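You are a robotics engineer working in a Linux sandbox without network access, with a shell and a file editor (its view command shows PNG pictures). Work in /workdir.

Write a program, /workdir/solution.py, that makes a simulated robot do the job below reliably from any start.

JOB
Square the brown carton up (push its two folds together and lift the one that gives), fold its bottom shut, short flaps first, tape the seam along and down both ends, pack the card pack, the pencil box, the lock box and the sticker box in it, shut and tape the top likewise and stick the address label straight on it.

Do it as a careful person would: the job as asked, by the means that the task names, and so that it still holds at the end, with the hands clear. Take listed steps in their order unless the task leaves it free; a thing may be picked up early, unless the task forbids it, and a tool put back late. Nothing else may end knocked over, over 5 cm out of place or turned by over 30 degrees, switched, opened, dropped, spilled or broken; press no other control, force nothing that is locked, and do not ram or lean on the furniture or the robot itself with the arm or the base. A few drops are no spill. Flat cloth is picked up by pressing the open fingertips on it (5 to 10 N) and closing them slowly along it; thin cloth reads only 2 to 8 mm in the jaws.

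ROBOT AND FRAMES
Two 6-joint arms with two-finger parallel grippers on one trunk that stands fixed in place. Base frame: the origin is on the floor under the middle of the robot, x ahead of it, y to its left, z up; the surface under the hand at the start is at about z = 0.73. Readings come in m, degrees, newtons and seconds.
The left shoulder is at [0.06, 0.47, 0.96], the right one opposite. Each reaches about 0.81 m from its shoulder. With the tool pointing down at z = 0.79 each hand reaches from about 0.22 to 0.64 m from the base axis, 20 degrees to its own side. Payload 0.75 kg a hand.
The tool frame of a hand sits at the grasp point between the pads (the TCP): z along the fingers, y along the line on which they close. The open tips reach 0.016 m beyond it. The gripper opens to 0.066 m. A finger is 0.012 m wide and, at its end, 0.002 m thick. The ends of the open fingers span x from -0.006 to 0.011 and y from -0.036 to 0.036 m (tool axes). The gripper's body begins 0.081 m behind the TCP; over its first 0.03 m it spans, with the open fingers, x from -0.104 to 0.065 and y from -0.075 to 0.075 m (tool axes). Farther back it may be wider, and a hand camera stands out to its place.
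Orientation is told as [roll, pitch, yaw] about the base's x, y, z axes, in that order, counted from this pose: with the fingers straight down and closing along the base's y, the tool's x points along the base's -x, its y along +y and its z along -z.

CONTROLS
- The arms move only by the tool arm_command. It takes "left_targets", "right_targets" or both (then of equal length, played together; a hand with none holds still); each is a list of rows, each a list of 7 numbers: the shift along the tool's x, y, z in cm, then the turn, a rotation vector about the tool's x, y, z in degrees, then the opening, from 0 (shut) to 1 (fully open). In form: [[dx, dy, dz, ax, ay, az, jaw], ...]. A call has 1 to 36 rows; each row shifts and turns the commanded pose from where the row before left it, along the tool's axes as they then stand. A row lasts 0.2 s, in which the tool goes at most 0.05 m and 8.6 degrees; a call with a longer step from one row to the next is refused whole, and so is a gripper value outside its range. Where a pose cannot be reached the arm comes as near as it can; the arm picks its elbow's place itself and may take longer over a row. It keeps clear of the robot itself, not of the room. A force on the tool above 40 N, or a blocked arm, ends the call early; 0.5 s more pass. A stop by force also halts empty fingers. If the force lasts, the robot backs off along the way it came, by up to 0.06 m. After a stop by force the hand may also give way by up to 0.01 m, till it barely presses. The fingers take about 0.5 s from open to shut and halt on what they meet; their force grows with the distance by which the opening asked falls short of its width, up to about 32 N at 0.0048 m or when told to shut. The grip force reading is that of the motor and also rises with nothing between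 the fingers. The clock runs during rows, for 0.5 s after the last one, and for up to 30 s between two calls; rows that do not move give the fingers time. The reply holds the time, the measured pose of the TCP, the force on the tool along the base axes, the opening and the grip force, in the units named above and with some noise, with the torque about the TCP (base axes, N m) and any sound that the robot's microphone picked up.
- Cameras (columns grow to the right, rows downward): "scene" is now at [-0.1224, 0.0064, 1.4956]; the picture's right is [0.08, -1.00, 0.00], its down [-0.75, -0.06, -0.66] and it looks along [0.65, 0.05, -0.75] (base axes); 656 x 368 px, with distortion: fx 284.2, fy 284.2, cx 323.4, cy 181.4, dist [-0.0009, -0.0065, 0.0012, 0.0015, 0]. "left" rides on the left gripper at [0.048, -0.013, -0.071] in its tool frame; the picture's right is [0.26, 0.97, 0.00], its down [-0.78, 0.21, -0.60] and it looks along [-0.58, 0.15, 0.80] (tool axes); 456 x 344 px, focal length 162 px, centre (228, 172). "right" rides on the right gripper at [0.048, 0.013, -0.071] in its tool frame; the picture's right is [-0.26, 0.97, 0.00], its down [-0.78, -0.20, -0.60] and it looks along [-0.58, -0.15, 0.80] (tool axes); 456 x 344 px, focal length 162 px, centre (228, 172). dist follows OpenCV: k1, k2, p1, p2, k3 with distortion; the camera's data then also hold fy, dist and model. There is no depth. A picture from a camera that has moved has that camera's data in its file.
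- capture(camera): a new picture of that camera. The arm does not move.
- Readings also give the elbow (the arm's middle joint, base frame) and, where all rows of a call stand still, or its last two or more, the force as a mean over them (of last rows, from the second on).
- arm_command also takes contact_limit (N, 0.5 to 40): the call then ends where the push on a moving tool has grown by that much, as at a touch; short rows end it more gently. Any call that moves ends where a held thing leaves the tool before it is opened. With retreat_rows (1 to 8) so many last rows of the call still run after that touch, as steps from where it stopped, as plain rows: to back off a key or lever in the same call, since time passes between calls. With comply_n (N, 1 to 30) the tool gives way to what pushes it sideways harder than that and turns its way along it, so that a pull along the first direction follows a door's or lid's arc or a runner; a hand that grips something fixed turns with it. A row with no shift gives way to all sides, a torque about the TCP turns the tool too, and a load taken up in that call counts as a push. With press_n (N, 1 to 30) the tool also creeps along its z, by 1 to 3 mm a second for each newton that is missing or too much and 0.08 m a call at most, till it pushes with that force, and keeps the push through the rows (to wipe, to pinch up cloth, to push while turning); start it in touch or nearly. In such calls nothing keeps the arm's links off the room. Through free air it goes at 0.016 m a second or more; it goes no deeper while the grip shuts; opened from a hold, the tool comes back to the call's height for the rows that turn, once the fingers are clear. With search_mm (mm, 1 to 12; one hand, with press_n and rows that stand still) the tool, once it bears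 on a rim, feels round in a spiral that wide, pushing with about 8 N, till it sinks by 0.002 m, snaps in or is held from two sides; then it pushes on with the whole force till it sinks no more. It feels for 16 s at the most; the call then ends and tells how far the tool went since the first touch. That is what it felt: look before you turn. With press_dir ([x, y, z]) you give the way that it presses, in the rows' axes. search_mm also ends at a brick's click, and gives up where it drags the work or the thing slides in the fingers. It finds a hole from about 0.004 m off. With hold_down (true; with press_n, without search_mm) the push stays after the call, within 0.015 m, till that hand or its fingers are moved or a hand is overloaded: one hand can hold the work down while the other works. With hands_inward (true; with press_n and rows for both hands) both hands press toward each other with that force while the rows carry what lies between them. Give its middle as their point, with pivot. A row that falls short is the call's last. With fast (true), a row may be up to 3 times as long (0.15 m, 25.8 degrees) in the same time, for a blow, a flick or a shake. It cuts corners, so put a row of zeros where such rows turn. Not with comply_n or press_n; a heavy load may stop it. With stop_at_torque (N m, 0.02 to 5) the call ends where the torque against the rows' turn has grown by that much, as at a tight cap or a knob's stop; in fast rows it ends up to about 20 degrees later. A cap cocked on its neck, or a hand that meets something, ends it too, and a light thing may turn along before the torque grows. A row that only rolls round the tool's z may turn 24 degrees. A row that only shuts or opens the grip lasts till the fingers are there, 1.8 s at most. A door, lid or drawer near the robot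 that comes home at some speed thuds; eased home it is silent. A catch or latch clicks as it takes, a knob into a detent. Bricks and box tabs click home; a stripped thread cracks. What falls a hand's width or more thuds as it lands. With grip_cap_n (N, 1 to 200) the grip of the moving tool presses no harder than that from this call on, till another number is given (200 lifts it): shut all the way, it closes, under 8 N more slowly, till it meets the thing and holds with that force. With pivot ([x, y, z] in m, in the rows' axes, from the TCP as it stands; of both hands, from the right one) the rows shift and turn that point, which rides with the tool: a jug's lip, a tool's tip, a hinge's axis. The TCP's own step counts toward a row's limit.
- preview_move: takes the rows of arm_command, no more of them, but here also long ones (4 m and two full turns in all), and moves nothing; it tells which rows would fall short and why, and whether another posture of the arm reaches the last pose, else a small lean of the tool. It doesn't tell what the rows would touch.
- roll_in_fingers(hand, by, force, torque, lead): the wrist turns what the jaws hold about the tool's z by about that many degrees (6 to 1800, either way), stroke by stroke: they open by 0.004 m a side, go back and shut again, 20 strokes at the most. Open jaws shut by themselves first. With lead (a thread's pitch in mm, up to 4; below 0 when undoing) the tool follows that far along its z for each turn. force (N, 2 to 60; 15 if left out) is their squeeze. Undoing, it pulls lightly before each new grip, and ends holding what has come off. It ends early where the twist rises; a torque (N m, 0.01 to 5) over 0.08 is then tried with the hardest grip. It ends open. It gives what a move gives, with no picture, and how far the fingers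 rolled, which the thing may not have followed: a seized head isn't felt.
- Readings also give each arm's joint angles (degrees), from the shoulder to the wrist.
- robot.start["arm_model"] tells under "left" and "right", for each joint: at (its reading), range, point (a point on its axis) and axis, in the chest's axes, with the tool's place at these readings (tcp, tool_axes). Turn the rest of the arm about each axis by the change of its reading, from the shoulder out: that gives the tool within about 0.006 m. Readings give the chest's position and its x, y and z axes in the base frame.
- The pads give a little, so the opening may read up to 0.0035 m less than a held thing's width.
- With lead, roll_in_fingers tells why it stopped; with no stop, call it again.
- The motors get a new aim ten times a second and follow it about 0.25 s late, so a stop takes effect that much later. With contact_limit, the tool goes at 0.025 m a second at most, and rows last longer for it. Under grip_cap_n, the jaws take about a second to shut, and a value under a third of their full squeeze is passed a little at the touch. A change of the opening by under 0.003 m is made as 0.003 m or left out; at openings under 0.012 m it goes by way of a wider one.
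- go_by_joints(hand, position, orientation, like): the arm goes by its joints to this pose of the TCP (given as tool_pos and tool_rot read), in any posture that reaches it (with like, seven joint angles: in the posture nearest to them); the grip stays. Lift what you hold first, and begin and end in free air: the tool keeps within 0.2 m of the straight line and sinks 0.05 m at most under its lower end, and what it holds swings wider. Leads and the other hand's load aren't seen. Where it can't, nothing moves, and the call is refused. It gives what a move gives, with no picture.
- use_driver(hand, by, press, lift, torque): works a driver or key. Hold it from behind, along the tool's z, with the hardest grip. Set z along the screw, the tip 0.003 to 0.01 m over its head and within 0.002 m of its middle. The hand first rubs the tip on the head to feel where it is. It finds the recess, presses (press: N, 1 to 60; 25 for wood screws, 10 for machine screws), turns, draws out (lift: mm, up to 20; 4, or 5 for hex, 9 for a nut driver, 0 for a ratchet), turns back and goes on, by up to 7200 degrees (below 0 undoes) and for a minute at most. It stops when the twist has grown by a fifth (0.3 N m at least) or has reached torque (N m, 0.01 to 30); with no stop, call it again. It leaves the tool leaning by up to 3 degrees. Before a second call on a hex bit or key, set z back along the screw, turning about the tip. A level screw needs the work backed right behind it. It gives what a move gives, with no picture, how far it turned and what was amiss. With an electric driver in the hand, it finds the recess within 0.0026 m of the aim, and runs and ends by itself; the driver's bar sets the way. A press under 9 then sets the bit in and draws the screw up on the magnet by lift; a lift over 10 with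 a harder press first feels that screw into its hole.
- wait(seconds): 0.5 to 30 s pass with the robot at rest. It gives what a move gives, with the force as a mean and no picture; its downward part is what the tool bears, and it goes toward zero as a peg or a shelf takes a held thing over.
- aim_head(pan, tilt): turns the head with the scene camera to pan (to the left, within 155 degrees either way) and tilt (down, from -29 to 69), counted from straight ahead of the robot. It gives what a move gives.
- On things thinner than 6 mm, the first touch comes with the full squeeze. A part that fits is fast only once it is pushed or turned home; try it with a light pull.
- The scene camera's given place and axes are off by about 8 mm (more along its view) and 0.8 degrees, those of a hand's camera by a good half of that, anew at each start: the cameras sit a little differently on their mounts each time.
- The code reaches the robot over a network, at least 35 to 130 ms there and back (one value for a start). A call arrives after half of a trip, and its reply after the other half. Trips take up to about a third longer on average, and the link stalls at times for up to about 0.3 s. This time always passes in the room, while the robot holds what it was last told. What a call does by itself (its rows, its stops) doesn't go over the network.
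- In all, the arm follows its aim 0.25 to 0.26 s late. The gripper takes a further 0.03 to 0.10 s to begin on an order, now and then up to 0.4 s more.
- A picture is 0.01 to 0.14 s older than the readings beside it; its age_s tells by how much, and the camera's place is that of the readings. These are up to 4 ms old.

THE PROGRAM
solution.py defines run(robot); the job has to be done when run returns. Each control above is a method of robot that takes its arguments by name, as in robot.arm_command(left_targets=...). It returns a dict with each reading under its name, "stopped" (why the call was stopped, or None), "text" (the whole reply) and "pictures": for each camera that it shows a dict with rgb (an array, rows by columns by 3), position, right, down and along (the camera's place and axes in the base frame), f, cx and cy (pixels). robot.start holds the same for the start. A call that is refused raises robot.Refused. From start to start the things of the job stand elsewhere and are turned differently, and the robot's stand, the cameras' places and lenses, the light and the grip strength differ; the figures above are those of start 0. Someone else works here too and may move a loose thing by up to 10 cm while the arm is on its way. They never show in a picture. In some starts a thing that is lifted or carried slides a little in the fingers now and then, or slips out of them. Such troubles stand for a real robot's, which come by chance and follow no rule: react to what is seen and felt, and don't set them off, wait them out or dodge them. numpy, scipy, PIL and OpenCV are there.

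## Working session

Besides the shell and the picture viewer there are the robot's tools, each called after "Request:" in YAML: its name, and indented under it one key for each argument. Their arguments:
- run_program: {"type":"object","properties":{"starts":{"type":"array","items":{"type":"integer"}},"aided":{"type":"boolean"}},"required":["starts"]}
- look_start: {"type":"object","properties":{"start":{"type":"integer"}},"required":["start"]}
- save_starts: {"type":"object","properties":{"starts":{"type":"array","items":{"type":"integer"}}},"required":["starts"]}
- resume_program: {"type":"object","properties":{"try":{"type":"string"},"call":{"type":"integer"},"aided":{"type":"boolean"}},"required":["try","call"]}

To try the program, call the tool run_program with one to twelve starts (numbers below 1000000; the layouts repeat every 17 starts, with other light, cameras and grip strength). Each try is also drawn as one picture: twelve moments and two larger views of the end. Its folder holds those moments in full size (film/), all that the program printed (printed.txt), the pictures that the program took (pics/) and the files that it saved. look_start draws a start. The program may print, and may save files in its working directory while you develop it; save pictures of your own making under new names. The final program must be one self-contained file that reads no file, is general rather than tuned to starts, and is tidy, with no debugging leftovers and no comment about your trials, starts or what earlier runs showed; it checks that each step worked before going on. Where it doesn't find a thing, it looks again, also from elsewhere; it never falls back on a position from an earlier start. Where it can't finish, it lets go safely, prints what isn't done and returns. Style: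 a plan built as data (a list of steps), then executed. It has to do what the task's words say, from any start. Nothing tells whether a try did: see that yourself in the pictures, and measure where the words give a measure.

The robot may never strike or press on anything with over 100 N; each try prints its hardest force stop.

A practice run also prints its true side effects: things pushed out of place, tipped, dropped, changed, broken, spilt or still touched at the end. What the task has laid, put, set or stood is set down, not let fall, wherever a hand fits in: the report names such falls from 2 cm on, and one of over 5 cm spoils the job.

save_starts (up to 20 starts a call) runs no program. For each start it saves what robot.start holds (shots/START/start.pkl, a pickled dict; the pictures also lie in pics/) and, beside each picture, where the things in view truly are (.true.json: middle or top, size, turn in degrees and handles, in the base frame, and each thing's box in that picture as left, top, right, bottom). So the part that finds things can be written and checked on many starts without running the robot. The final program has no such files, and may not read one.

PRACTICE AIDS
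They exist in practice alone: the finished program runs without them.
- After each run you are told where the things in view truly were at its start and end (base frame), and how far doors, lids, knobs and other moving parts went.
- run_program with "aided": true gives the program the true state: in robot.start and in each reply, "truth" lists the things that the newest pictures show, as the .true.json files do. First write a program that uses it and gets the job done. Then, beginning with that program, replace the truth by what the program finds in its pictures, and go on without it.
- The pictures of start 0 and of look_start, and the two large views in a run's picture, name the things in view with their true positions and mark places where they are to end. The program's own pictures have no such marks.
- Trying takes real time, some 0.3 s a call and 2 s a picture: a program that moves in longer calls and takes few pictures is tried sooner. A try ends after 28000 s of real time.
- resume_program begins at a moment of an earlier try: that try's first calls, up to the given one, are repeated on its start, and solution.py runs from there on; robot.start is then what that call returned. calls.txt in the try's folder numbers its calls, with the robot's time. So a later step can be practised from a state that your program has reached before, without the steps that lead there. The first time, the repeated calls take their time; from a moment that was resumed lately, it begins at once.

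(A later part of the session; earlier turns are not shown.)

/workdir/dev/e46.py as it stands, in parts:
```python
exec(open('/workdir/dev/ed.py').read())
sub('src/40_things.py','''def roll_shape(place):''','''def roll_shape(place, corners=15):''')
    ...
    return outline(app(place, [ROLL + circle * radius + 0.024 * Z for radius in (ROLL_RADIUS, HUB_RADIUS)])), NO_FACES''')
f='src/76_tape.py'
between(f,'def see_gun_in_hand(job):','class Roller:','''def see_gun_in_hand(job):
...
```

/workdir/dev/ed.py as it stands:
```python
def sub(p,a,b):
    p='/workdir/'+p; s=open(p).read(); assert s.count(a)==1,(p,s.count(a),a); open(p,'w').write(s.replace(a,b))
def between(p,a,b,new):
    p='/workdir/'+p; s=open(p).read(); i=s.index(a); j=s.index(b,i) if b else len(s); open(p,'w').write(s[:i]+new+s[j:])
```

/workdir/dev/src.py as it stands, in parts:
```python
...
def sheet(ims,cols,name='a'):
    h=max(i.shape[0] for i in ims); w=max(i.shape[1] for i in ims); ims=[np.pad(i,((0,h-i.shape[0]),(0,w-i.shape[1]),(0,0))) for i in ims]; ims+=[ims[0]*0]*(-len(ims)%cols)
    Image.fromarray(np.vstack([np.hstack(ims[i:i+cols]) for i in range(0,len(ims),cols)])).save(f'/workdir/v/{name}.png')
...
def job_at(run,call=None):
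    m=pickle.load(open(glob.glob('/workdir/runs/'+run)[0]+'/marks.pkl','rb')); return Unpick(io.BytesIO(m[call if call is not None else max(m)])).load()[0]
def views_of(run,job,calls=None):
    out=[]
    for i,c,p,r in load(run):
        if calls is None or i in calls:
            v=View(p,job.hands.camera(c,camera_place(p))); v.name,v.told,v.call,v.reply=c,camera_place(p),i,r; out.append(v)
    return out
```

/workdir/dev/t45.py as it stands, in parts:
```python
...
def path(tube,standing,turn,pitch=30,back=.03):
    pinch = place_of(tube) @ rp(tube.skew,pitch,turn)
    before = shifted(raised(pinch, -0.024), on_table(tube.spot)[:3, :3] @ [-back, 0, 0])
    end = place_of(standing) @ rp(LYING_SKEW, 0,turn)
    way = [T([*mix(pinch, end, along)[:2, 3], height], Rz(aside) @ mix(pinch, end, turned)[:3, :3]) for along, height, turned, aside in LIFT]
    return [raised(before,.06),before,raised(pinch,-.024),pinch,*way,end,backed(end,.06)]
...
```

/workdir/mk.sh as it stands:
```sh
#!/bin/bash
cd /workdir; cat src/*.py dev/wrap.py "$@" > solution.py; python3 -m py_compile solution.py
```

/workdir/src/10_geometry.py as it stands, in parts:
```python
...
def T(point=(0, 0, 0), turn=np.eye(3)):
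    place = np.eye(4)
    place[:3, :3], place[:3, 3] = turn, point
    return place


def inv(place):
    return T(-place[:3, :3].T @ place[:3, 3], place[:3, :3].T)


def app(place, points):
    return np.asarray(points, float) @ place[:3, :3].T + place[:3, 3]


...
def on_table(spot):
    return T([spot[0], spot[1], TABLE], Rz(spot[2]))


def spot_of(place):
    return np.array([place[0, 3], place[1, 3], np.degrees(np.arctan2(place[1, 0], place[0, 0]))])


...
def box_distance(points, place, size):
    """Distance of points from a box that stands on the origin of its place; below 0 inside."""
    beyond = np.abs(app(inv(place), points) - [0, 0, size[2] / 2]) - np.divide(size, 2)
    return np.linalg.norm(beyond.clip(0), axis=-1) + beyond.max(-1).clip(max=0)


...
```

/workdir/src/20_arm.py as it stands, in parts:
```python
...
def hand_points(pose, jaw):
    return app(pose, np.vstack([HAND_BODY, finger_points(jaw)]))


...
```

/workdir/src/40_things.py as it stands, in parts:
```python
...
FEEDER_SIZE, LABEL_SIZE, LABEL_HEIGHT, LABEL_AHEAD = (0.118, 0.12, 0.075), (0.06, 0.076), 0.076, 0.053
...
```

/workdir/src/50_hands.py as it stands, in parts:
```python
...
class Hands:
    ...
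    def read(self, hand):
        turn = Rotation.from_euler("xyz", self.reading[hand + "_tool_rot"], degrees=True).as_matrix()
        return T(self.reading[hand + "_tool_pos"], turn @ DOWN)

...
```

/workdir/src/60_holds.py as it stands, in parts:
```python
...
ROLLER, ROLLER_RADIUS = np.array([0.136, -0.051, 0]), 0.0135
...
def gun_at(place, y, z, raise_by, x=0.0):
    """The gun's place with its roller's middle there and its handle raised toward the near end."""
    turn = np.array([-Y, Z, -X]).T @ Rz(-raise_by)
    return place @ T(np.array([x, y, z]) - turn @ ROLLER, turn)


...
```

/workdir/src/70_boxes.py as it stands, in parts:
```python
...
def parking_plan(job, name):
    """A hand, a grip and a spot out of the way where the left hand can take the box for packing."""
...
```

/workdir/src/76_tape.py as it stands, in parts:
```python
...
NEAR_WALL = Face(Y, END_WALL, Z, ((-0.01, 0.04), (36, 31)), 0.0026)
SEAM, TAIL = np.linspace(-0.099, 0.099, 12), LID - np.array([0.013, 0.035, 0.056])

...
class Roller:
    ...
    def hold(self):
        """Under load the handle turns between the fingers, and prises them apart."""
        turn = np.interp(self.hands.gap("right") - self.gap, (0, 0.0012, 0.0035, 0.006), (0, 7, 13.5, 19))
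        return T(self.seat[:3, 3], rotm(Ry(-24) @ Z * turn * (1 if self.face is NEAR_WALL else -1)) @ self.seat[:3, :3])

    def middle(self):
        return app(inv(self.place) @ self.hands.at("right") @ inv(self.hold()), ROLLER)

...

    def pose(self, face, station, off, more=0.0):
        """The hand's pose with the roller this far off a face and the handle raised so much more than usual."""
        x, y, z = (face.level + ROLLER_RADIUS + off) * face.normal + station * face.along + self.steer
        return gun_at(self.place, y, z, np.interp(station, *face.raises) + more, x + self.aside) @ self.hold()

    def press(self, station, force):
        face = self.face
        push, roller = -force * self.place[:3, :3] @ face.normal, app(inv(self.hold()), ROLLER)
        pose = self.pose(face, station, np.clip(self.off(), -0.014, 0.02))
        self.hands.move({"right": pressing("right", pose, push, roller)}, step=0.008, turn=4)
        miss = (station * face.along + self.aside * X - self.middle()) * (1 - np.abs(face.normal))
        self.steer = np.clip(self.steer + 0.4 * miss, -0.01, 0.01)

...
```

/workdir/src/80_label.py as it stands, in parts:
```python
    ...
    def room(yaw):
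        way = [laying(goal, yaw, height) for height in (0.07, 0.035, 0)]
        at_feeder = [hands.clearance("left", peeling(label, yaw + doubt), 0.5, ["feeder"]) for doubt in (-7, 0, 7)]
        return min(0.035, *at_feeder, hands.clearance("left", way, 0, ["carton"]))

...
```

```bash
cd /workdir && cat > dev/e47.py <<'E'
exec(open('/workdir/dev/ed.py').read())
f='src/76_tape.py'
sub(f,'''    def pose(self, face, station, off, more=0.0):''','''    def point(self, face, station, off=0.0):
        point = (face.level + ROLLER_RADIUS + off) * face.normal + station * face.along
        return point + (self.aside + np.interp(point[1], *DRIFT)) * X

    def pose(self, face, station, off, more=0.0):''')
sub(f,'''        x, y, z = (face.level + ROLLER_RADIUS + off) * face.normal + station * face.along + self.steer
        return gun_at(self.place, y, z, np.interp(station, *face.raises) + more, x + self.aside) @ self.hold()''',
'''        x, y, z = self.point(face, station, off) + self.steer
        return gun_at(self.place, y, z, np.interp(station, *face.raises) + more, x) @ self.hold()''')
sub(f,'''(station * face.along + self.aside * X - self.middle())''','''(self.point(face, station) - self.middle())''')
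sub(f,'''SEAM, TAIL = np.linspace''','''DRIFT = (-0.045, 0.045, 0.07, 0.11), (0, 0.005, 0.005, 0.002)  # along the seam: how far the loaded wrist lets the roller drift to the right
SEAM, TAIL = np.linspace''')
E
python3 dev/e47.py; sed -n '/make room$/,/bring the flat/p' runs/135_start86/log.txt | cut -c1-150 | head -90; cat src/70_boxes.py
```

```text
== 25 [2] make room
#26 59s make_room:travel l 347,360,994 e -0,-0,1 F 4,-3,1 g 66.0 | r 348,-362,995 e 1,-1,1 F 5,0,1 g 66.0 | 
#30 66s take:travel l 304,100,815 e 1,0,-1 F -2,6,2 g 60.1 | 
#32 67s take:travel l 305,100,791 e 1,1,-2 F -2,4,2 g 60.1 | 
#33 68s take:settle l 305,98,790 e 1,-1,-2 F 3,-4,-1 g 60.1 | 
#34 69s take:settle l 303,100,789 e -1,1,-3 F 3,-4,-3 g 60.1 | 
#35 70s comes_down:move l 304,100,759 e -1,1,-1 F 2,-0,1 g 60.1 | 
#36 71s comes_down:move l 303,100,752 e -1,2,-1 F 1,0,2 g 60.1 | 
#37 74s take:grip l 303,100,751 e -1,2,-2 F 1,0,4 g 41.3 | 
#38 75s take:move l 301,102,794 e -3,3,-4 F 0,0,-5 g 41.3 | 
#39 82s put_down:travel l 466,215,770 e 1,-0,-1 F -7,4,2 g 41.3 | 
#40 83s set_down:move l 465,215,750 e 4,-2,7 F -3,1,12 g 41.3 | 
#41 84s set_down:grip l 466,215,747 e 4,-3,4 F -4,0,6 g 60.1 | 
#42 86s put_down:move l 464,215,795 e -1,0,-6 F -1,0,-3 g 60.4 | 
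#43 88s put_down:travel l 346,361,993 e -1,-0,-0 F 4,-2,2 g 60.4 | 
#46 92s take:travel l 408,87,817 e -3,1,1 F -6,6,0 g 66.0 | 
#48 93s take:travel l 412,85,793 e -1,-2,1 F -0,1,2 g 66.0 | 
#49 94s take:settle l 414,89,790 e 0,3,-2 F -3,4,3 g 66.0 | 
#50 95s take:settle l 413,89,790 e -0,2,-2 F 1,0,-2 g 66.0 | 
#51 96s comes_down:move l 413,88,760 e -0,1,-1 F 1,-1,2 g 66.0 | 
#52 97s comes_down:move l 413,88,752 e -0,1,-1 F -0,-1,2 g 66.0 | 
#53 99s take:grip l 413,88,751 e -1,1,-2 F -0,1,5 g 55.4 | 
#54 101s take:move l 411,88,792 e -2,2,-6 F -1,1,-5 g 55.4 | 
#55 103s put_down:travel l 571,217,771 e 1,2,-0 F 0,0,1 g 55.4 | 
#56 104s set_down:move l 569,218,749 e 3,1,9 F 1,-1,11 g 56.1 | 
   STOP stopped in row 2 (left hand): the force on the tool passed its limit at 40 N (the readings are from after the 
#57 105s set_down:grip l 569,218,747 e 0,0,0 F -6,3,0 g 65.7 | 
#58 106s put_down:move l 569,217,796 e -1,2,-5 F -1,0,-3 g 65.7 | 
#59 109s put_down:travel l 349,361,995 e 2,0,1 F 5,-1,2 g 65.7 | 
#63 115s take:travel l 531,101,815 e -2,-1,-0 F -9,7,0 g 65.7 | 
#65 116s take:travel l 536,99,796 e 1,-3,3 F 0,1,1 g 65.7 | 
#66 117s take:settle l 533,102,790 e -2,-0,-3 F -2,2,1 g 65.7 | 
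#67 117s take:settle l 533,102,790 e -2,0,-3 F 5,-4,-2 g 65.7 | 
#68 119s comes_down:move l 537,97,776 e 3,3,14 F -22,18,17 g 63.4 | 
#69 120s take:grip l 538,96,776 e 3,3,14 F -22,15,15 g 63.4 | 
#70 121s take:move l 532,106,795 e -2,1,-7 F 9,-6,-2 g 65.7 | 
#71 122s take:travel l 533,105,807 e -1,2,-8 F -1,-1,-3 g 65.7 | 
#73 123s take:travel l 536,103,792 e 2,1,-0 F 1,-2,2 g 65.7 | 
#74 124s take:settle l 534,103,789 e 0,2,-3 F 1,-0,1 g 65.7 | 
#75 125s take:settle l 534,103,791 e -0,1,-1 F -2,2,-2 g 65.7 | 
#76 126s comes_down:move l 537,96,776 e 3,2,14 F -23,17,15 g 63.4 | 
#77 127s take:grip l 537,95,775 e 3,1,13 F -19,16,13 g 63.7 | 
#78 128s take:move l 533,105,798 e -1,0,-4 F 11,-8,-2 g 65.7 | 
#79 130s take:travel l 534,105,809 e -1,2,-7 F -1,0,-3 g 65.7 | 
#81 131s take:travel l 537,104,793 e 2,2,0 F -6,4,1 g 65.7 | 
#82 132s take:settle l 534,101,792 e -1,-0,-1 F -4,3,2 g 65.7 | 
#83 133s comes_down:move l 538,96,777 e 4,3,15 F -22,18,18 g 63.4 | 
#84 134s take:grip l 539,96,777 e 4,3,15 F -22,17,17 g 63.0 | 
#85 135s take:move l 533,103,797 e -1,-1,-6 F 10,-8,-3 g 65.7 | 
#86 137s take:travel l 535,103,812 e 0,0,-4 F -1,0,-3 g 65.7 | 
#88 138s take:travel l 536,104,796 e 2,2,3 F 2,-1,1 g 65.7 | 
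#89 139s take:settle l 533,100,791 e -1,-1,-1 F -5,3,2 g 65.7 | 
#90 139s take:settle l 531,103,788 e -4,1,-5 F -9,6,2 g 65.7 | 
#91 141s comes_down:move l 533,96,766 e -2,3,4 F -21,15,12 g 63.7 | 
#92 141s comes_down:move l 535,95,766 e 0,3,11 F -25,19,19 g 63.0 | 
#93 143s take:grip l 535,95,766 e 1,3,11 F -27,20,20 g 62.7 | 
#94 144s take:move l 530,106,791 e -4,2,-12 F 10,-8,-3 g 65.7 | 
#95 145s take:travel l 532,105,809 e -2,2,-7 F -1,1,-3 g 65.7 | 
#97 146s take:travel l 537,103,794 e 3,2,1 F 2,-2,1 g 65.7 | 
#98 147s take:settle l 533,103,789 e -1,1,-3 F 4,-3,1 g 65.7 | 
#99 148s take:settle l 534,102,793 e 0,0,1 F -10,6,2 g 65.7 | 
#100 149s comes_down:move l 535,94,768 e 1,1,6 F -16,13,7 g 64.7 | 
#101 150s comes_down:move l 537,93,767 e 2,1,13 F -22,16,14 g 63.4 | 
#102 151s take:grip l 537,93,767 e 2,1,13 F -23,17,15 g 63.4 | 
#103 152s take:move l 533,103,797 e -1,-1,-6 F 9,-8,-2 g 65.7 | 
Trouble in the step 'make room': the sticker box would not be gripped
   TRUE at trouble LW=2
#105 154s come_clear:move l 535,103,799 e 2,0,2 F -10,7,1 g 65.7 | 
#106 155s come_clear:move l 533,113,854 e -2,-0,-5 F -0,-0,-3 g 65.7 | 
#107 159s come_clear:travel l 348,360,995 e 1,-0,1 F 4,-2,1 g 65.7 | 
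   TRUE recovered LW=2
== 108 [2] make room
#112 166s take:travel l 532,103,816 e -1,1,1 F -10,6,1 g 65.7 | 
#114 167s take:travel l 535,101,797 e 1,-1,3 F 1,-1,2 g 65.7 | 
#115 168s take:settle l 531,102,788 e -3,1,-5 F -8,4,2 g 65.7 | 
#116 169s take:settle l 535,103,790 e 1,1,-3 F -4,2,-2 g 65.7 | 
#117 170s comes_down:move l 535,93,766 e 1,-0,4 F -16,12,7 g 64.7 | 
#118 171s comes_down:move l 537,93,765 e 2,2,11 F -21,17,14 g 63.7 | 
#119 172s take:grip l 537,93,765 e 2,1,11 F -22,17,13 g 63.4 | 
#120 173s take:move l 534,104,795 e 0,-0,-7 F 10,-7,-2 g 65.7 | 
#121 175s take:travel l 534,104,808 e -0,1,-8 F -1,-0,-3 g 65.7 | 
#123 176s take:travel l 535,103,794 e 1,1,1 F 1,-1,2 g 65.7 | 
#124 176s take:settle l 533,104,789 e -1,2,-3 F -10,7,1 g 65.7 | 
#125 177s take:settle l 535,103,793 e 1,1,0 F -5,4,-0 g 65.7 | 
#126 179s comes_down:move l 535,94,765 e 0,0,3 F -12,9,4 g 65.0 | 
#127 179s comes_down:move l 536,93,764 e 1,2,10 F -25,18,15 g 63.4 | 
#128 180s take:grip l 536,93,764 e 1,1,10 F -24,18,14 g 63.4 | 
#129 182s take:move l 531,104,794 e -3,-1,-8 F 10,-8,-3 g 65.7 | 
#130 183s take:travel l 533,103,808 e -1,0,-7 F -0,0,-4 g 65.7 | 
#132 184s take:travel l 536,101,794 e 2,-0,1 F -3,2,2 g 65.7 | 
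# ---------------------------------------------------------------- picking and placing the small boxes

def jaw_for(name):
    return min(1.0, (ITEMS[name].size[1] + 0.018) / WIDE_OPEN)


def turns_of(name):
    size = ITEMS[name].size
    return (0, 90, 180, 270) if size[0] == size[1] else (0, 180)


def grip_room(job, name, hand, pose):
    """The room that a hand has round this grip of a box, and on its way out; up to 12 mm counts."""
    hands = job.hands
    if hands.spare(hand, pose) < 3:
        return -1.0
    return min(0.012, hands.clearance(hand, [pose, backed(pose, 0.02), backed(pose, 0.045)], jaw_for(name), (name,)))


def packing_way(hands, place, name, grip):
    """The left hand's poses with a box over the carton, between its flaps, and at its place in it."""
    y, under = STACKS[name]
    stack = stack_place(place, y, ITEMS[under].size[2] if under else 0)
    inside = stack @ T(turn=Rz(180 - spot_of(grip)[2])) @ grip
    return [hands.hovering("left", shifted(inside, 0.008 * stack[:3, 0]), TABLE + 0.2 - inside[2, 3]), raised(inside, 0.05), inside]


def packing_grip(job, name, spot):
    """A nearly upright grip of the left hand that leaves the hand's body in the middle of the carton; None if there is none."""
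    stands = job.carton and job.carton.height == ON_BOTTOM
    carton = job.carton if stands else Carton(job.chosen["packing"], 0.0, (SPREAD, 0, SPREAD, 0), ON_BOTTOM)
    for pitch in (6, 10, 3, 15, 0):
        along = min(abs(STACKS[name][0]) - 0.0195 - 0.0016 * pitch, 0.02, ITEMS[name].size[0] / 2 - 0.013)
        for grip in (item_grip(turn, pitch, along) for turn in turns_of(name)):
            pose = on_table(spot) @ grip
            if grip_room(job, name, "left", pose) > 0.008 and box_distance(hand_points(pose, 1), *carton_box(carton)).min() > 0.008:
                if min(job.hands.spare("left", pose) for pose in packing_way(job.hands, place_of(carton), name, grip)) > (0 if stands else -4):
                    return grip


def comes_down(hands, hand, pose):
    """Lowers the open fingers round a box; False if one of them lands on it."""
    for back in (0.008, 0):
        hands.move({hand: backed(pose, back)}, step=0.008)
        if (hands.at(hand) - hands.aim[hand])[2, 3] > 0.006 and hands.force(hand)[2] > 6:
            return False
    return True


def take(job, name, choose):
    """Picks a box up; choose gives the hand and the grip for its spot."""
    hands = job.hands
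    job.look_for(name, "left")
    for _ in range(5):
        spot, size = job.spots[name], ITEMS[name].size
        hand, grip, *more = choose()
        hands.rest(OTHER[hand])
        hands.travel({hand: hands.hovering(hand, backed(on_table(spot) @ grip, 0.045), 0.02)}, {hand: jaw_for(name)})
        pose = job.sight(hand, name)
        turn = wrap(job.spots[name][2] - spot[2], 360 / len(turns_of(name)))
        if np.linalg.norm(job.spots[name][:2] - spot[:2]) > 0.012 or abs(turn) > 10 or ITEMS[name].size != size:
            continue
        pose = pose @ T(turn=Rz(spot[2] + turn - job.spots[name][2])) @ grip
        hands.travel({hand: backed(pose, 0.04)}, ignore=(name,))
        hands.settle(hand)
        if comes_down(hands, hand, pose):
            hands.settle(hand, within=0.003)
            hands.grip({hand: 0}, 12)
        if not hands.jaw[hand] and abs(hands.gap(hand) - ITEMS[name].size[1] + 0.002) < 0.004:
            job.carried = (hand, name, pose, job.spots[name])
            job.note(name, None)
            hands.load[hand] = Load(0.8, np.zeros(3), box_points(inv(grip), ITEMS[name].size))
            hands.move({hand: [raised(pose, 0.006), raised(backed(pose, 0.04), 0.006)]}, step=0.015)
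            return hand, grip, *more
        hands.grip({hand: jaw_for(name)})
        hands.move({hand: backed(pose, 0.05)}, step=0.015)
    raise Trouble(f"the {name} would not be gripped")


def still_holding(job, hand, name):
    if job.hands.gap(hand) < ITEMS[name].size[1] - 0.012:
        job.hands.load[hand] = NO_LOAD
        raise Trouble(f"the {name} has slipped out of the fingers")


def set_down(job, hand, name, pose):
    """Lowers a held box from just over its place until it bears on something, and lets go."""
    hands = job.hands
    still_holding(job, hand, name)
    hands.settle(hand)
    hands.move({hand: pressing(hand, raised(pose, -0.002), -4 * Z)}, step=0.008)
    hands.load[hand], job.carried = NO_LOAD, None
    hands.grip({hand: jaw_for(name)})


def best_grips(job, name, spot):
    """The hands and grips that can take a box from this spot, the roomiest first. Far out, only one aslant and near its end may do."""
    usual = (0,), (0, 15, -15, 30, -30, 42, -42), (0,) if ITEMS[name].size[0] < 0.08 else (0, 0.02, -0.02), (0.005,)
    stretched = (0, 8, -8), (36, -36, 44, -44, 52, -52), np.array([1, -1]) * (ITEMS[name].size[0] / 2 - 0.015), (0.009,)
    for choices in (usual, stretched):
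        grips = [(hand, item_grip(turn + skew, pitch, along, height), abs(pitch) + 200 * abs(along) + abs(skew))
                 for hand in SIDE for turn in turns_of(name) for skew, pitch, along, height in itertools.product(*choices)]
        rated = [(grip_room(job, name, hand, on_table(spot) @ grip) - 0.00002 * cost, hand, grip) for hand, grip, cost in grips]
        found = [(hand, grip) for room, hand, grip in sorted(rated, key=lambda entry: -entry[0]) if room > 0.002]
        if found:
            break
    return found


def gap_round(job, name, spot):
    """How far a box at this spot keeps from the other things."""
    outline = box_points(on_table(spot), ITEMS[name].size, 0.025)
    return min(box_distance(outline, *box).min() for other, boxes in job.hands.room.items() if other != name for box in boxes)


def parking_plan(job, name):
    """A hand, a grip and a spot out of the way where the left hand can take the box for packing."""
    grips, size = best_grips(job, name, job.spots[name]), ITEMS[name].size

    def free_spots(xs, ys, reserved):
        merits = []
        for spot in map(np.array, itertools.product(xs, ys, (0, 30, 60, 90, 120, 150))):
            inside = job.on_top(rectangle(on_table(spot), size))
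            if inside > 0.012 and box_distance(reserved, on_table(spot), size).min() > 0.016:
                gap = gap_round(job, name, spot)
                if gap > 0.016:
                    merits.append((min(gap, 0.026) + 0.3 * min(inside, 0.09) + 0.02 * spot[1] - 0.03 * max(gap - 0.04, 0), spot))
        return [spot for _, spot in sorted(merits, key=lambda pair: -pair[0])]

    areas = ((np.arange(0.24, 0.62, 0.015), np.arange(0.08, 0.46, 0.015), job.reserved()),
             (np.arange(0.26, 0.46, 0.02), np.arange(-0.06, 0.14, 0.02), np.zeros((1, 3))))
    for area in areas if grips else ():
        for spot in free_spots(*area)[:150]:
            if packing_grip(job, name, spot) is not None or area is areas[1] and any(hand == "left" for hand, _ in best_grips(job, name, spot)):
                for hand, grip in grips[:12]:
                    for turn in (0, 180):
                        if grip_room(job, name, hand, on_table(spot + [0, 0, turn]) @ grip) > 0.01:
                            return hand, grip, spot + [0, 0, turn]
    raise Trouble(f"there is no grip and no free place for the {name}")


def put_down(job, hand, name, pose, spot):
    hands = job.hands
    hands.travel({hand: raised(pose, 0.02)})
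    set_down(job, hand, name, pose)
    job.note(name, spot)
    hands.move({hand: backed(pose, 0.05)}, step=0.02)
    hands.rest(hand)


def dragging_plan(job, name):
    """A hand and its poses on top of a box that draw it to a spot nearby from which it can be taken."""
    hands, here, size = job.hands, job.spots[name], ITEMS[name].size
    touches = [(hand, tip([*here[:2], TABLE + size[2]], Rz(turn) @ Ry(pitch) @ DOWN))
               for hand in SIDE for pitch in (0, 15, -15, 30, -30, 40, -40) for turn in range(0, 360, 20)]
    touches = [(hand, pose) for hand, pose in touches if hands.clearance(hand, [raised(pose, -0.005), raised(pose, 0.03)], 0.4, [name]) > 0.012]
    least = min(gap_round(job, name, here) - 0.002, 0.008)
    for far, angle in itertools.product((0.04, 0.06, 0.09, 0.12), range(0, 360, 30)):
        by = far * Rz(angle)[:, 0]
        free = all(gap_round(job, name, here + by * share) > least for share in shares(4)) and job.on_top(rectangle(on_table(here + by), size)) > 0
        if free and touches and all(best_grips(job, name, here + by * share) for share in (1, 0.7)):
            room = lambda touch: min(0.025, hands.clearance(touch[0], [touch[1], shifted(touch[1], by)], 0.4, [name])) - 0.02 * touch[1][2, 2]
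            hand, pose = max(touches, key=room)
            if hands.clearance(hand, [pose, shifted(pose, by)], 0.4, [name]) > 0.012:
                return hand, pose, by
    raise Trouble(f"there is no grip for the {name} and no room to draw it")


def drag(job, name):
    hands = job.hands
    job.look_for(name, "left")
    hand, pose, by = dragging_plan(job, name)
    hands.rest(OTHER[hand])
    hands.travel({hand: raised(pose, 0.03)}, {hand: 0.4})
    hands.settle(hand)
    hands.move({hand: [pose, pressing(hand, pose, -7 * Z), pressing(hand, shifted(pose, by), 3 * unit(by) - 7 * Z)]}, step=0.008)
    hands.move({hand: raised(hands.at(hand), 0.04)}, step=0.015)
    job.note(name, job.spots[name] + by)
    hands.rest(hand)
    job.look_for(name, "left")


def park(job, name):
    if not best_grips(job, name, job.spots[name]):
        drag(job, name)
    if in_the_way(job, name):
        hand, grip, spot = take(job, name, lambda: parking_plan(job, name))
        put_down(job, hand, name, on_table(spot) @ grip, spot)


def parkable(job, name):
    try:
        return bool((parking_plan if best_grips(job, name, job.spots[name]) else dragging_plan)(job, name))
    except Trouble:
        return False


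def in_the_way(job, name):
    """2 if a box lies where the carton and the hands will be, 1 if it lies where it cannot be taken for packing, else 0."""
    return 2 if box_distance(job.reserved(), *job.hands.room[name][0]).min() < 0.01 else int(packing_grip(job, name, job.spots[name]) is None)


def make_room(job):
    """Moves the small boxes aside that lie where the carton and the hands will be."""
    job.hands.rest()
    views = [job.hands.view("scene")]
    for name in ITEMS:
        spot = find(views, name)
        if name not in job.spots or spot is not None and np.linalg.norm((spot - job.spots[name])[:2]) > 0.025:
            job.look_for(name, *SIDE)
    for _ in range(8):
        awkward = sorted(((in_the_way(job, name), job.spots[name][1], name) for name in ITEMS), reverse=True)
        name = next((name for need, _, name in awkward if need and parkable(job, name)), None)
        if name is None:
            break
        park(job, name)
    if any(box_distance(job.reserved(), *job.hands.room[name][0]).min() < 0.001 for name in ITEMS):
        raise Trouble("the small boxes could not be moved out of the way")
```

```bash
cd /workdir && cat > dev/t50.py <<'E'
import sys; sys.path.insert(0,'/workdir/dev')
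from src import *
run='135_start86'; job=job_at(run,108); V=views_of(run,job,(109,110,111,113,64))
tr={t['name']:t for v in V for t in v.reply['truth']}
print({k:(v.round(3)) for k,v in job.spots.items()}); print([(n,tr[n]['centre'],tr[n]['yaw'],tr[n]['size']) for n in ('label feeder','sticker box','address label')])
hand,grip,spot=parking_plan(job,'sticker box'); pose=on_table(job.spots['sticker box'])@grip; print(hand,grip.round(2),pose.round(3))
for b in job.hands.room['feeder']:
    d=box_distance(hand_points(pose,1),*b); print(spot_of(b[0]),b[1],d.min(),app(inv(pose),hand_points(pose,1)[d.argmin()]))
print(job.hands.offsets)
sheet([cv2.resize(v.rgb,None,fx=1.5,fy=1.5) for v in V if v.name=='left'][:2]+[cv2.resize([v for v in V if v.name=='scene'][0].rgb[80:250,150:380],None,fx=3,fy=3)],3)
E
python3 dev/t50.py; sed -n '/^def boxes_of/,$p' src/40_things.py
```

```text
{'flat': array([ 0.484, -0.188, 12.118]), 'gun': array([ 0.466, -0.604, -6.408]), 'feeder': array([ 0.654,  0.068, 12.   ]), 'pencil box': array([0.36 , 0.187, 0.148]), 'sticker box': array([0.534, 0.087, 1.478]), 'leaflet': array([ 0.796, -0.338, -7.   ]), 'lock box': array([0.465, 0.215, 0.   ]), 'card pack': array([0.57 , 0.215, 0.   ])}
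[('label feeder', [0.663, 0.07, 0.767], -74.0, [0.12, 0.118, 0.075]), ('sticker box', [0.537, 0.092, 0.744], 92.0, [0.054, 0.054, 0.028]), ('address label', [0.612, 0.055, 0.805], -74.0, [0.076, 0.06, 0.0])]
left [[-0.   -1.   -0.    0.  ]
 [-0.97  0.   -0.26  0.  ]
 [ 0.26  0.   -0.97  0.02]
 [ 0.    0.    0.    1.  ]] [[ 0.025 -1.     0.007  0.534]
 [-0.966 -0.026 -0.259  0.092]
 [ 0.259  0.    -0.966  0.752]
 [ 0.     0.     0.     1.   ]]
[ 0.654  0.068 12.   ] (0.118, 0.12, 0.075) 0.004444018060753729 [-0.016 -0.046 -0.02 ]
[ 0.602  0.057 12.   ] (0.06, 0.076, 0.004) 0.005870279983310026 [ 0.026 -0.055 -0.056]
{'left': array([ 0.003, -0.246,  0.185,  0.987,  0.094,  0.637]), 'right': array([ 0.242,  0.692, -0.56 , -1.577,  1.849, -3.794])}
def boxes_of(name, spot):
    """Boxes that hold a thing on the table."""
    place = on_table(spot)
    if name == "gun":
        return [(place @ T(ROLL), (0.112, 0.066, 0.058)), (place @ T(ROLL), (0.066, 0.112, 0.058)), (place @ T(ROLL), (0.094, 0.094, 0.058)),
                (place @ T([-0.09, -0.017, 0]), (0.127, 0.024, 0.046)), (place @ T([0.105, -0.04, 0]), (0.1, 0.046, 0.056))]
    if name == "feeder":
        return [(place, FEEDER_SIZE), (place @ T([-LABEL_AHEAD, 0, LABEL_HEIGHT - 0.003]), (*LABEL_SIZE, 0.004))]
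    if name == "leaflet":
        return [(place, (*LEAFLET_SIZE[:2], 0.1)), (place, (0.12, LEAFLET_SIZE[1], 0.19)), (place, (0.06, *LEAFLET_SIZE[1:]))]
    return [(place @ FLAT_MIDDLE, FLAT_SIZE)] if name == "flat" else [(place, ITEMS[name].size)]
```

View /workdir/v/a.png

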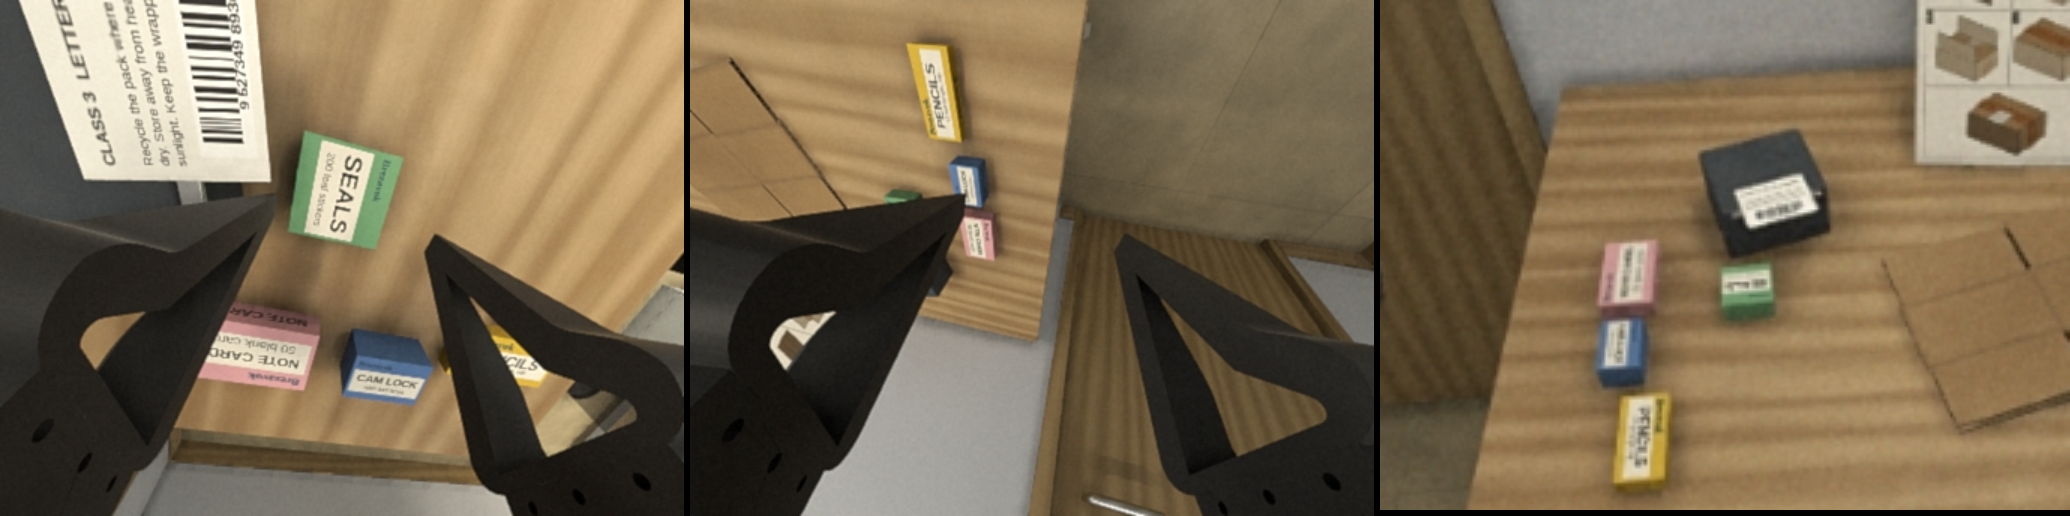

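```bash
cd /workdir && python3 - <<'E'
exec(open('/workdir/dev/ed.py').read())
sub('src/40_things.py','''(place @ T([-LABEL_AHEAD, 0, LABEL_HEIGHT - 0.003]), (*LABEL_SIZE, 0.004))]''','''(place @ T([-LABEL_AHEAD, 0, LABEL_HEIGHT - 0.019]), (*LABEL_SIZE, 0.02))]''')
E
grep -l "make_room" dev/t*.py; cat src/80_label.py | sed -n 1,60p
```

```text
# ---------------------------------------------------------------- the label

LABEL_GOAL = T([0.031, 0, LID], Rz(-90))
PEEL = ((0.003, 0, 0.012, 12), (0.009, -0.002, 0.02, 25), (0.017, -0.006, 0.028, 36), (0.025, -0.012, 0.04, 40), (0.03, -0.02, 0.065, 40))


def label_pinch(label, yaw, by=(0, 0, 0), pitch=12, peel=0):
    """The left hand's fingers above and under the label's left front corner, or this far from there."""
    return label @ tip(np.add([-0.017, 0.026, 0.003], by), Ry(peel) @ Rz(yaw) @ Ry(pitch) @ pointing(X, -Z))


def peeling(label, yaw):
    """The poses in which the hand looks at the label, comes up to it, pinches it, and peels it off its backing."""
    coming = [label_pinch(label, yaw, (-0.053, 0.01, 0.037), 25), label_pinch(label, yaw, (-0.028, 0, 0)), label_pinch(label, yaw)]
    return coming + [label_pinch(label, yaw, by, peel=peel) for *by, peel in PEEL]


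def laying(goal, yaw, height):
    return label_pinch(goal, yaw, (0.1 * height, 0, height - 0.003), 30)


def best_yaw(job, label):
    """The way to come at the label that leaves the hand the most room, at the feeder and on the carton."""
    hands, goal = job.hands, place_of(job.carton) @ LABEL_GOAL

    def room(yaw):
        way = [laying(goal, yaw, height) for height in (0.07, 0.035, 0)]
        at_feeder = [hands.clearance("left", peeling(label, yaw + doubt), 0.5, ["feeder"]) for doubt in (-7, 0, 7)]
        return min(0.035, *at_feeder, hands.clearance("left", way, 0, ["carton"]))

    return max(range(-20, -91, -5), key=lambda yaw: room(yaw) - 0.00005 * abs(yaw + 50))


def see_label(views, near, spread):
    """How the label lies in this place's frame, or None if it isn't near; the spread is for its shift and its turn."""
    place = lambda values: nudged(T(), values)
    white = [view.painted(WHITE) for view in views]
    whiteness = lambda fit: max(view.share(image, [rectangle(near @ place(fit.values), LABEL_SIZE)]) for view, image in zip(views, white))
    fits = [Fit(views, lambda values: label_shape(near @ place(values)), [x, y, 0, 0, 0, 0], spread)
            for x in (0, -0.012, 0.012) for y in (0, -0.01, 0.01)]
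    best = max(fits, key=lambda fit: fit.score + whiteness(fit))
    return place(best.values) if best.score > 0.4 and whiteness(best) > 0.35 else None


def take_label(job):
    hands = job.hands
    if job.label_yaw is not None:
        return
    hands.rest()
    feeder = on_table(job.look_for("feeder"))
    label = feeder @ T([-LABEL_AHEAD, 0, LABEL_HEIGHT])
    yaw = best_yaw(job, label)
    hands.travel({"left": peeling(label, yaw)[0]}, {"left": 0.5})
    view = hands.view("left")
    view.uncover(box_points(feeder, FEEDER_SIZE, 1))
    seen = see_label([view], label, (0.008, 0.008, 0.003, 0.3, 0.3, 5))
    if seen is None:
        raise Trouble("the label is not on its feeder")
    _, before, pinch, *peel = peeling(label @ seen, yaw)
    hands.move({"left": before}, step=0.012)
```

```bash
cd /workdir && wc -l src/*.py && cat dev/t28.py && cat dev/t50.py && cat go.sh && cat dev/b2.py
```

```text
   144 src/10_geometry.py
    90 src/20_arm.py
   249 src/30_vision.py
   274 src/40_things.py
    55 src/45_carton.py
   316 src/50_hands.py
    49 src/55_survey.py
    96 src/60_holds.py
    70 src/62_sketches.py
   155 src/65_job.py
   220 src/70_boxes.py
   163 src/72_erect.py
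   145 src/74_fold.py
   234 src/76_tape.py
    96 src/77_turn.py
   115 src/80_label.py
    90 src/90_plan.py
  2561 total
import sys,re,time; sys.path.insert(0,'/workdir/dev')
from src import *
run='115_start55'; job=job_at(run); L=load(run); txt=open('/workdir/runs/'+run+'/log.txt').read()
V=views_of(run,job); 
print({n:find(V[:1],n) for n in THINGS})
calls=[int(m[1]) for m in re.finditer(r'#(\d+) \d+s take:travel l',txt)]
v=[v for v in V if v.name=='left' and calls[-1]<v.call<calls[-1]+4 or v.name=='left' and calls[-2]<v.call<calls[-2]+4][-1]
job.hands.view=lambda n:v; print(job.spots['lock box']); t=time.time(); print(job.sight('left','lock box'),ITEMS['lock box'],job.spots['lock box'],time.time()-t)
print([t for t in v.reply['truth'] if 'lock' in t['name']]); print(packing_grip(job,'lock box',job.spots['lock box']))
class Stop(Exception): pass
def stop(*a,**k): raise Stop()
def fake_play(self,paths,jaws=None,**o):
    for h,p in paths.items(): self.orders(h,p); self.aim[h]=p[-1]
    self.jaw.update({h:np.atleast_1d(j)[-1] for h,j in (jaws or {}).items()}); return True
Hands.play=fake_play; Hands.at=lambda s,h:s.aim[h]; Hands.settle=lambda *a,**k:None; Hands.anchor=lambda *a:None; Hands.gap=lambda s,h:.031
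job.look_for=lambda n,*f:job.spots[n]
print(take(job,'lock box',lambda:('left',packing_grip(job,'lock box',job.spots['lock box'])))[0])
run='115_start52'; job=job_at(run,249); V=views_of(run,job,(252,)); job.hands.view=lambda n:V[0]; Hands.gap=lambda s,h:.022
take_gun(job); print(job.gun_home); put_gun_back(job); print(job.spots['gun'])
run='115_start57'; job=job_at(run,518); print(best_yaw(job,on_table(job.spots['feeder'])@T([-LABEL_AHEAD,0,LABEL_HEIGHT])))
import sys; sys.path.insert(0,'/workdir/dev')
from src import *
run='135_start86'; job=job_at(run,108); V=views_of(run,job,(109,110,111,113,64))
tr={t['name']:t for v in V for t in v.reply['truth']}
print({k:(v.round(3)) for k,v in job.spots.items()}); print([(n,tr[n]['centre'],tr[n]['yaw'],tr[n]['size']) for n in ('label feeder','sticker box','address label')])
hand,grip,spot=parking_plan(job,'sticker box'); pose=on_table(job.spots['sticker box'])@grip; print(hand,grip.round(2),pose.round(3))
for b in job.hands.room['feeder']:
    d=box_distance(hand_points(pose,1),*b); print(spot_of(b[0]),b[1],d.min(),app(inv(pose),hand_points(pose,1)[d.argmin()]))
print(job.hands.offsets)
sheet([cv2.resize(v.rgb,None,fx=1.5,fy=1.5) for v in V if v.name=='left'][:2]+[cv2.resize([v for v in V if v.name=='scene'][0].rgb[80:250,150:380],None,fx=3,fy=3)],3)
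#!/bin/bash
cd /workdir; echo "$1" > /tmp/opt.py; ./mk.sh /tmp/opt.py
_press=Roller.press
def press(s,station,force):
    out=sys.stdout; sys.stdout=io.StringIO(); n=len(s.hands.heard)
    try: _press(s,station,force)
    finally: txt=sys.stdout.getvalue(); sys.stdout=out
    tr=''; heard=s.hands.heard[n:].strip()
    if TRUTH==True or TRUTH=='rip' and (heard or s.force()>HARDEST_ROLLING-1):
        LOG.capture(camera='scene')
        if 'red tape gun' in LOG.fresh: tr=gun_state(JOB[0]).split(' H')[0]+' c '+f0(spot_of(true_place(JOB[0]))*[1000,1000,1])
    print(f"#{LOG.n} {'FTN'[int(s.face.normal[1])+1]}{station*1000:.0f} ask {force:.1f} f {s.force():.1f} g {s.hands.gap('right')*1000:.1f} est {f0(s.middle()*1000)} {tr} {heard}", *[l for l in txt.split('\n') if 'STOP' in l or 'SHORT' in l])
Roller.press=press; TRUTH='rip'
```

```bash
cd /workdir && python3 dev/t28.py 2>&1 | tail -20 | cut -c1-250; python3 dev/t50.py 2>&1 | cut -c1-300 | tail -30
```

```text
{'flat': array([ 0.392, -0.129, -0.147]), 'gun': array([ 0.415, -0.526, 10.657]), 'feeder': array([0.598, 0.1  , 0.   ]), 'card pack': array([ 0.276,  0.136, 80.   ]), 'pencil box': array([  0.402,   0.06 , 175.   ]), 'lock box': array([ 0.328,  0.23
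[ 0.401  0.222 27.585]
[[ 0.906 -0.423  0.     0.403]
 [ 0.423  0.906  0.     0.22 ]
 [ 0.     0.     1.     0.73 ]
 [ 0.     0.     0.     1.   ]] Item(size=(0.062, 0.032, 0.042), colour=Colour(hue=219, width=25, palest=0.25, deepest=9.0, darkest=-1.0, lightest=9.0)) [ 0.403  0.22  25.046] 0.5121011734008789
[{'name': 'lock box', 'centre': [0.394, 0.221, 0.751], 'size': [0.062, 0.042, 0.032], 'yaw': 25.0, 'tilt': 90, 'foot_top_z': [0.73, 0.772]}]
[[-0.995  0.    -0.105  0.014]
 [ 0.     1.     0.     0.   ]
 [ 0.105  0.    -0.995  0.022]
 [ 0.     0.     0.     1.   ]]
left
[[ 0.994  0.111  0.     0.481]
 [-0.111  0.994  0.    -0.617]
 [ 0.     0.     1.     0.723]
 [ 0.     0.     0.     1.   ]]
[ 0.481 -0.617 -6.346]
-80
{'flat': array([ 0.484, -0.188, 12.118]), 'gun': array([ 0.466, -0.604, -6.408]), 'feeder': array([ 0.654,  0.068, 12.   ]), 'pencil box': array([0.36 , 0.187, 0.148]), 'sticker box': array([0.534, 0.087, 1.478]), 'leaflet': array([ 0.796, -0.338, -7.   ]), 'lock box': array([0.465, 0.215, 0.   ]), 
[('label feeder', [0.663, 0.07, 0.767], -74.0, [0.12, 0.118, 0.075]), ('sticker box', [0.537, 0.092, 0.744], 92.0, [0.054, 0.054, 0.028]), ('address label', [0.612, 0.055, 0.805], -74.0, [0.076, 0.06, 0.0])]
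left [[-0.   -1.   -0.    0.  ]
 [-0.97  0.   -0.26  0.  ]
 [ 0.26  0.   -0.97  0.02]
 [ 0.    0.    0.    1.  ]] [[ 0.025 -1.     0.007  0.534]
 [-0.966 -0.026 -0.259  0.092]
 [ 0.259  0.    -0.966  0.752]
 [ 0.     0.     0.     1.   ]]
[ 0.654  0.068 12.   ] (0.118, 0.12, 0.075) 0.004444018060753729 [-0.016 -0.046 -0.02 ]
[ 0.602  0.057 12.   ] (0.06, 0.076, 0.004) 0.005870279983310026 [ 0.026 -0.055 -0.056]
{'left': array([ 0.003, -0.246,  0.185,  0.987,  0.094,  0.637]), 'right': array([ 0.242,  0.692, -0.56 , -1.577,  1.849, -3.794])}
```

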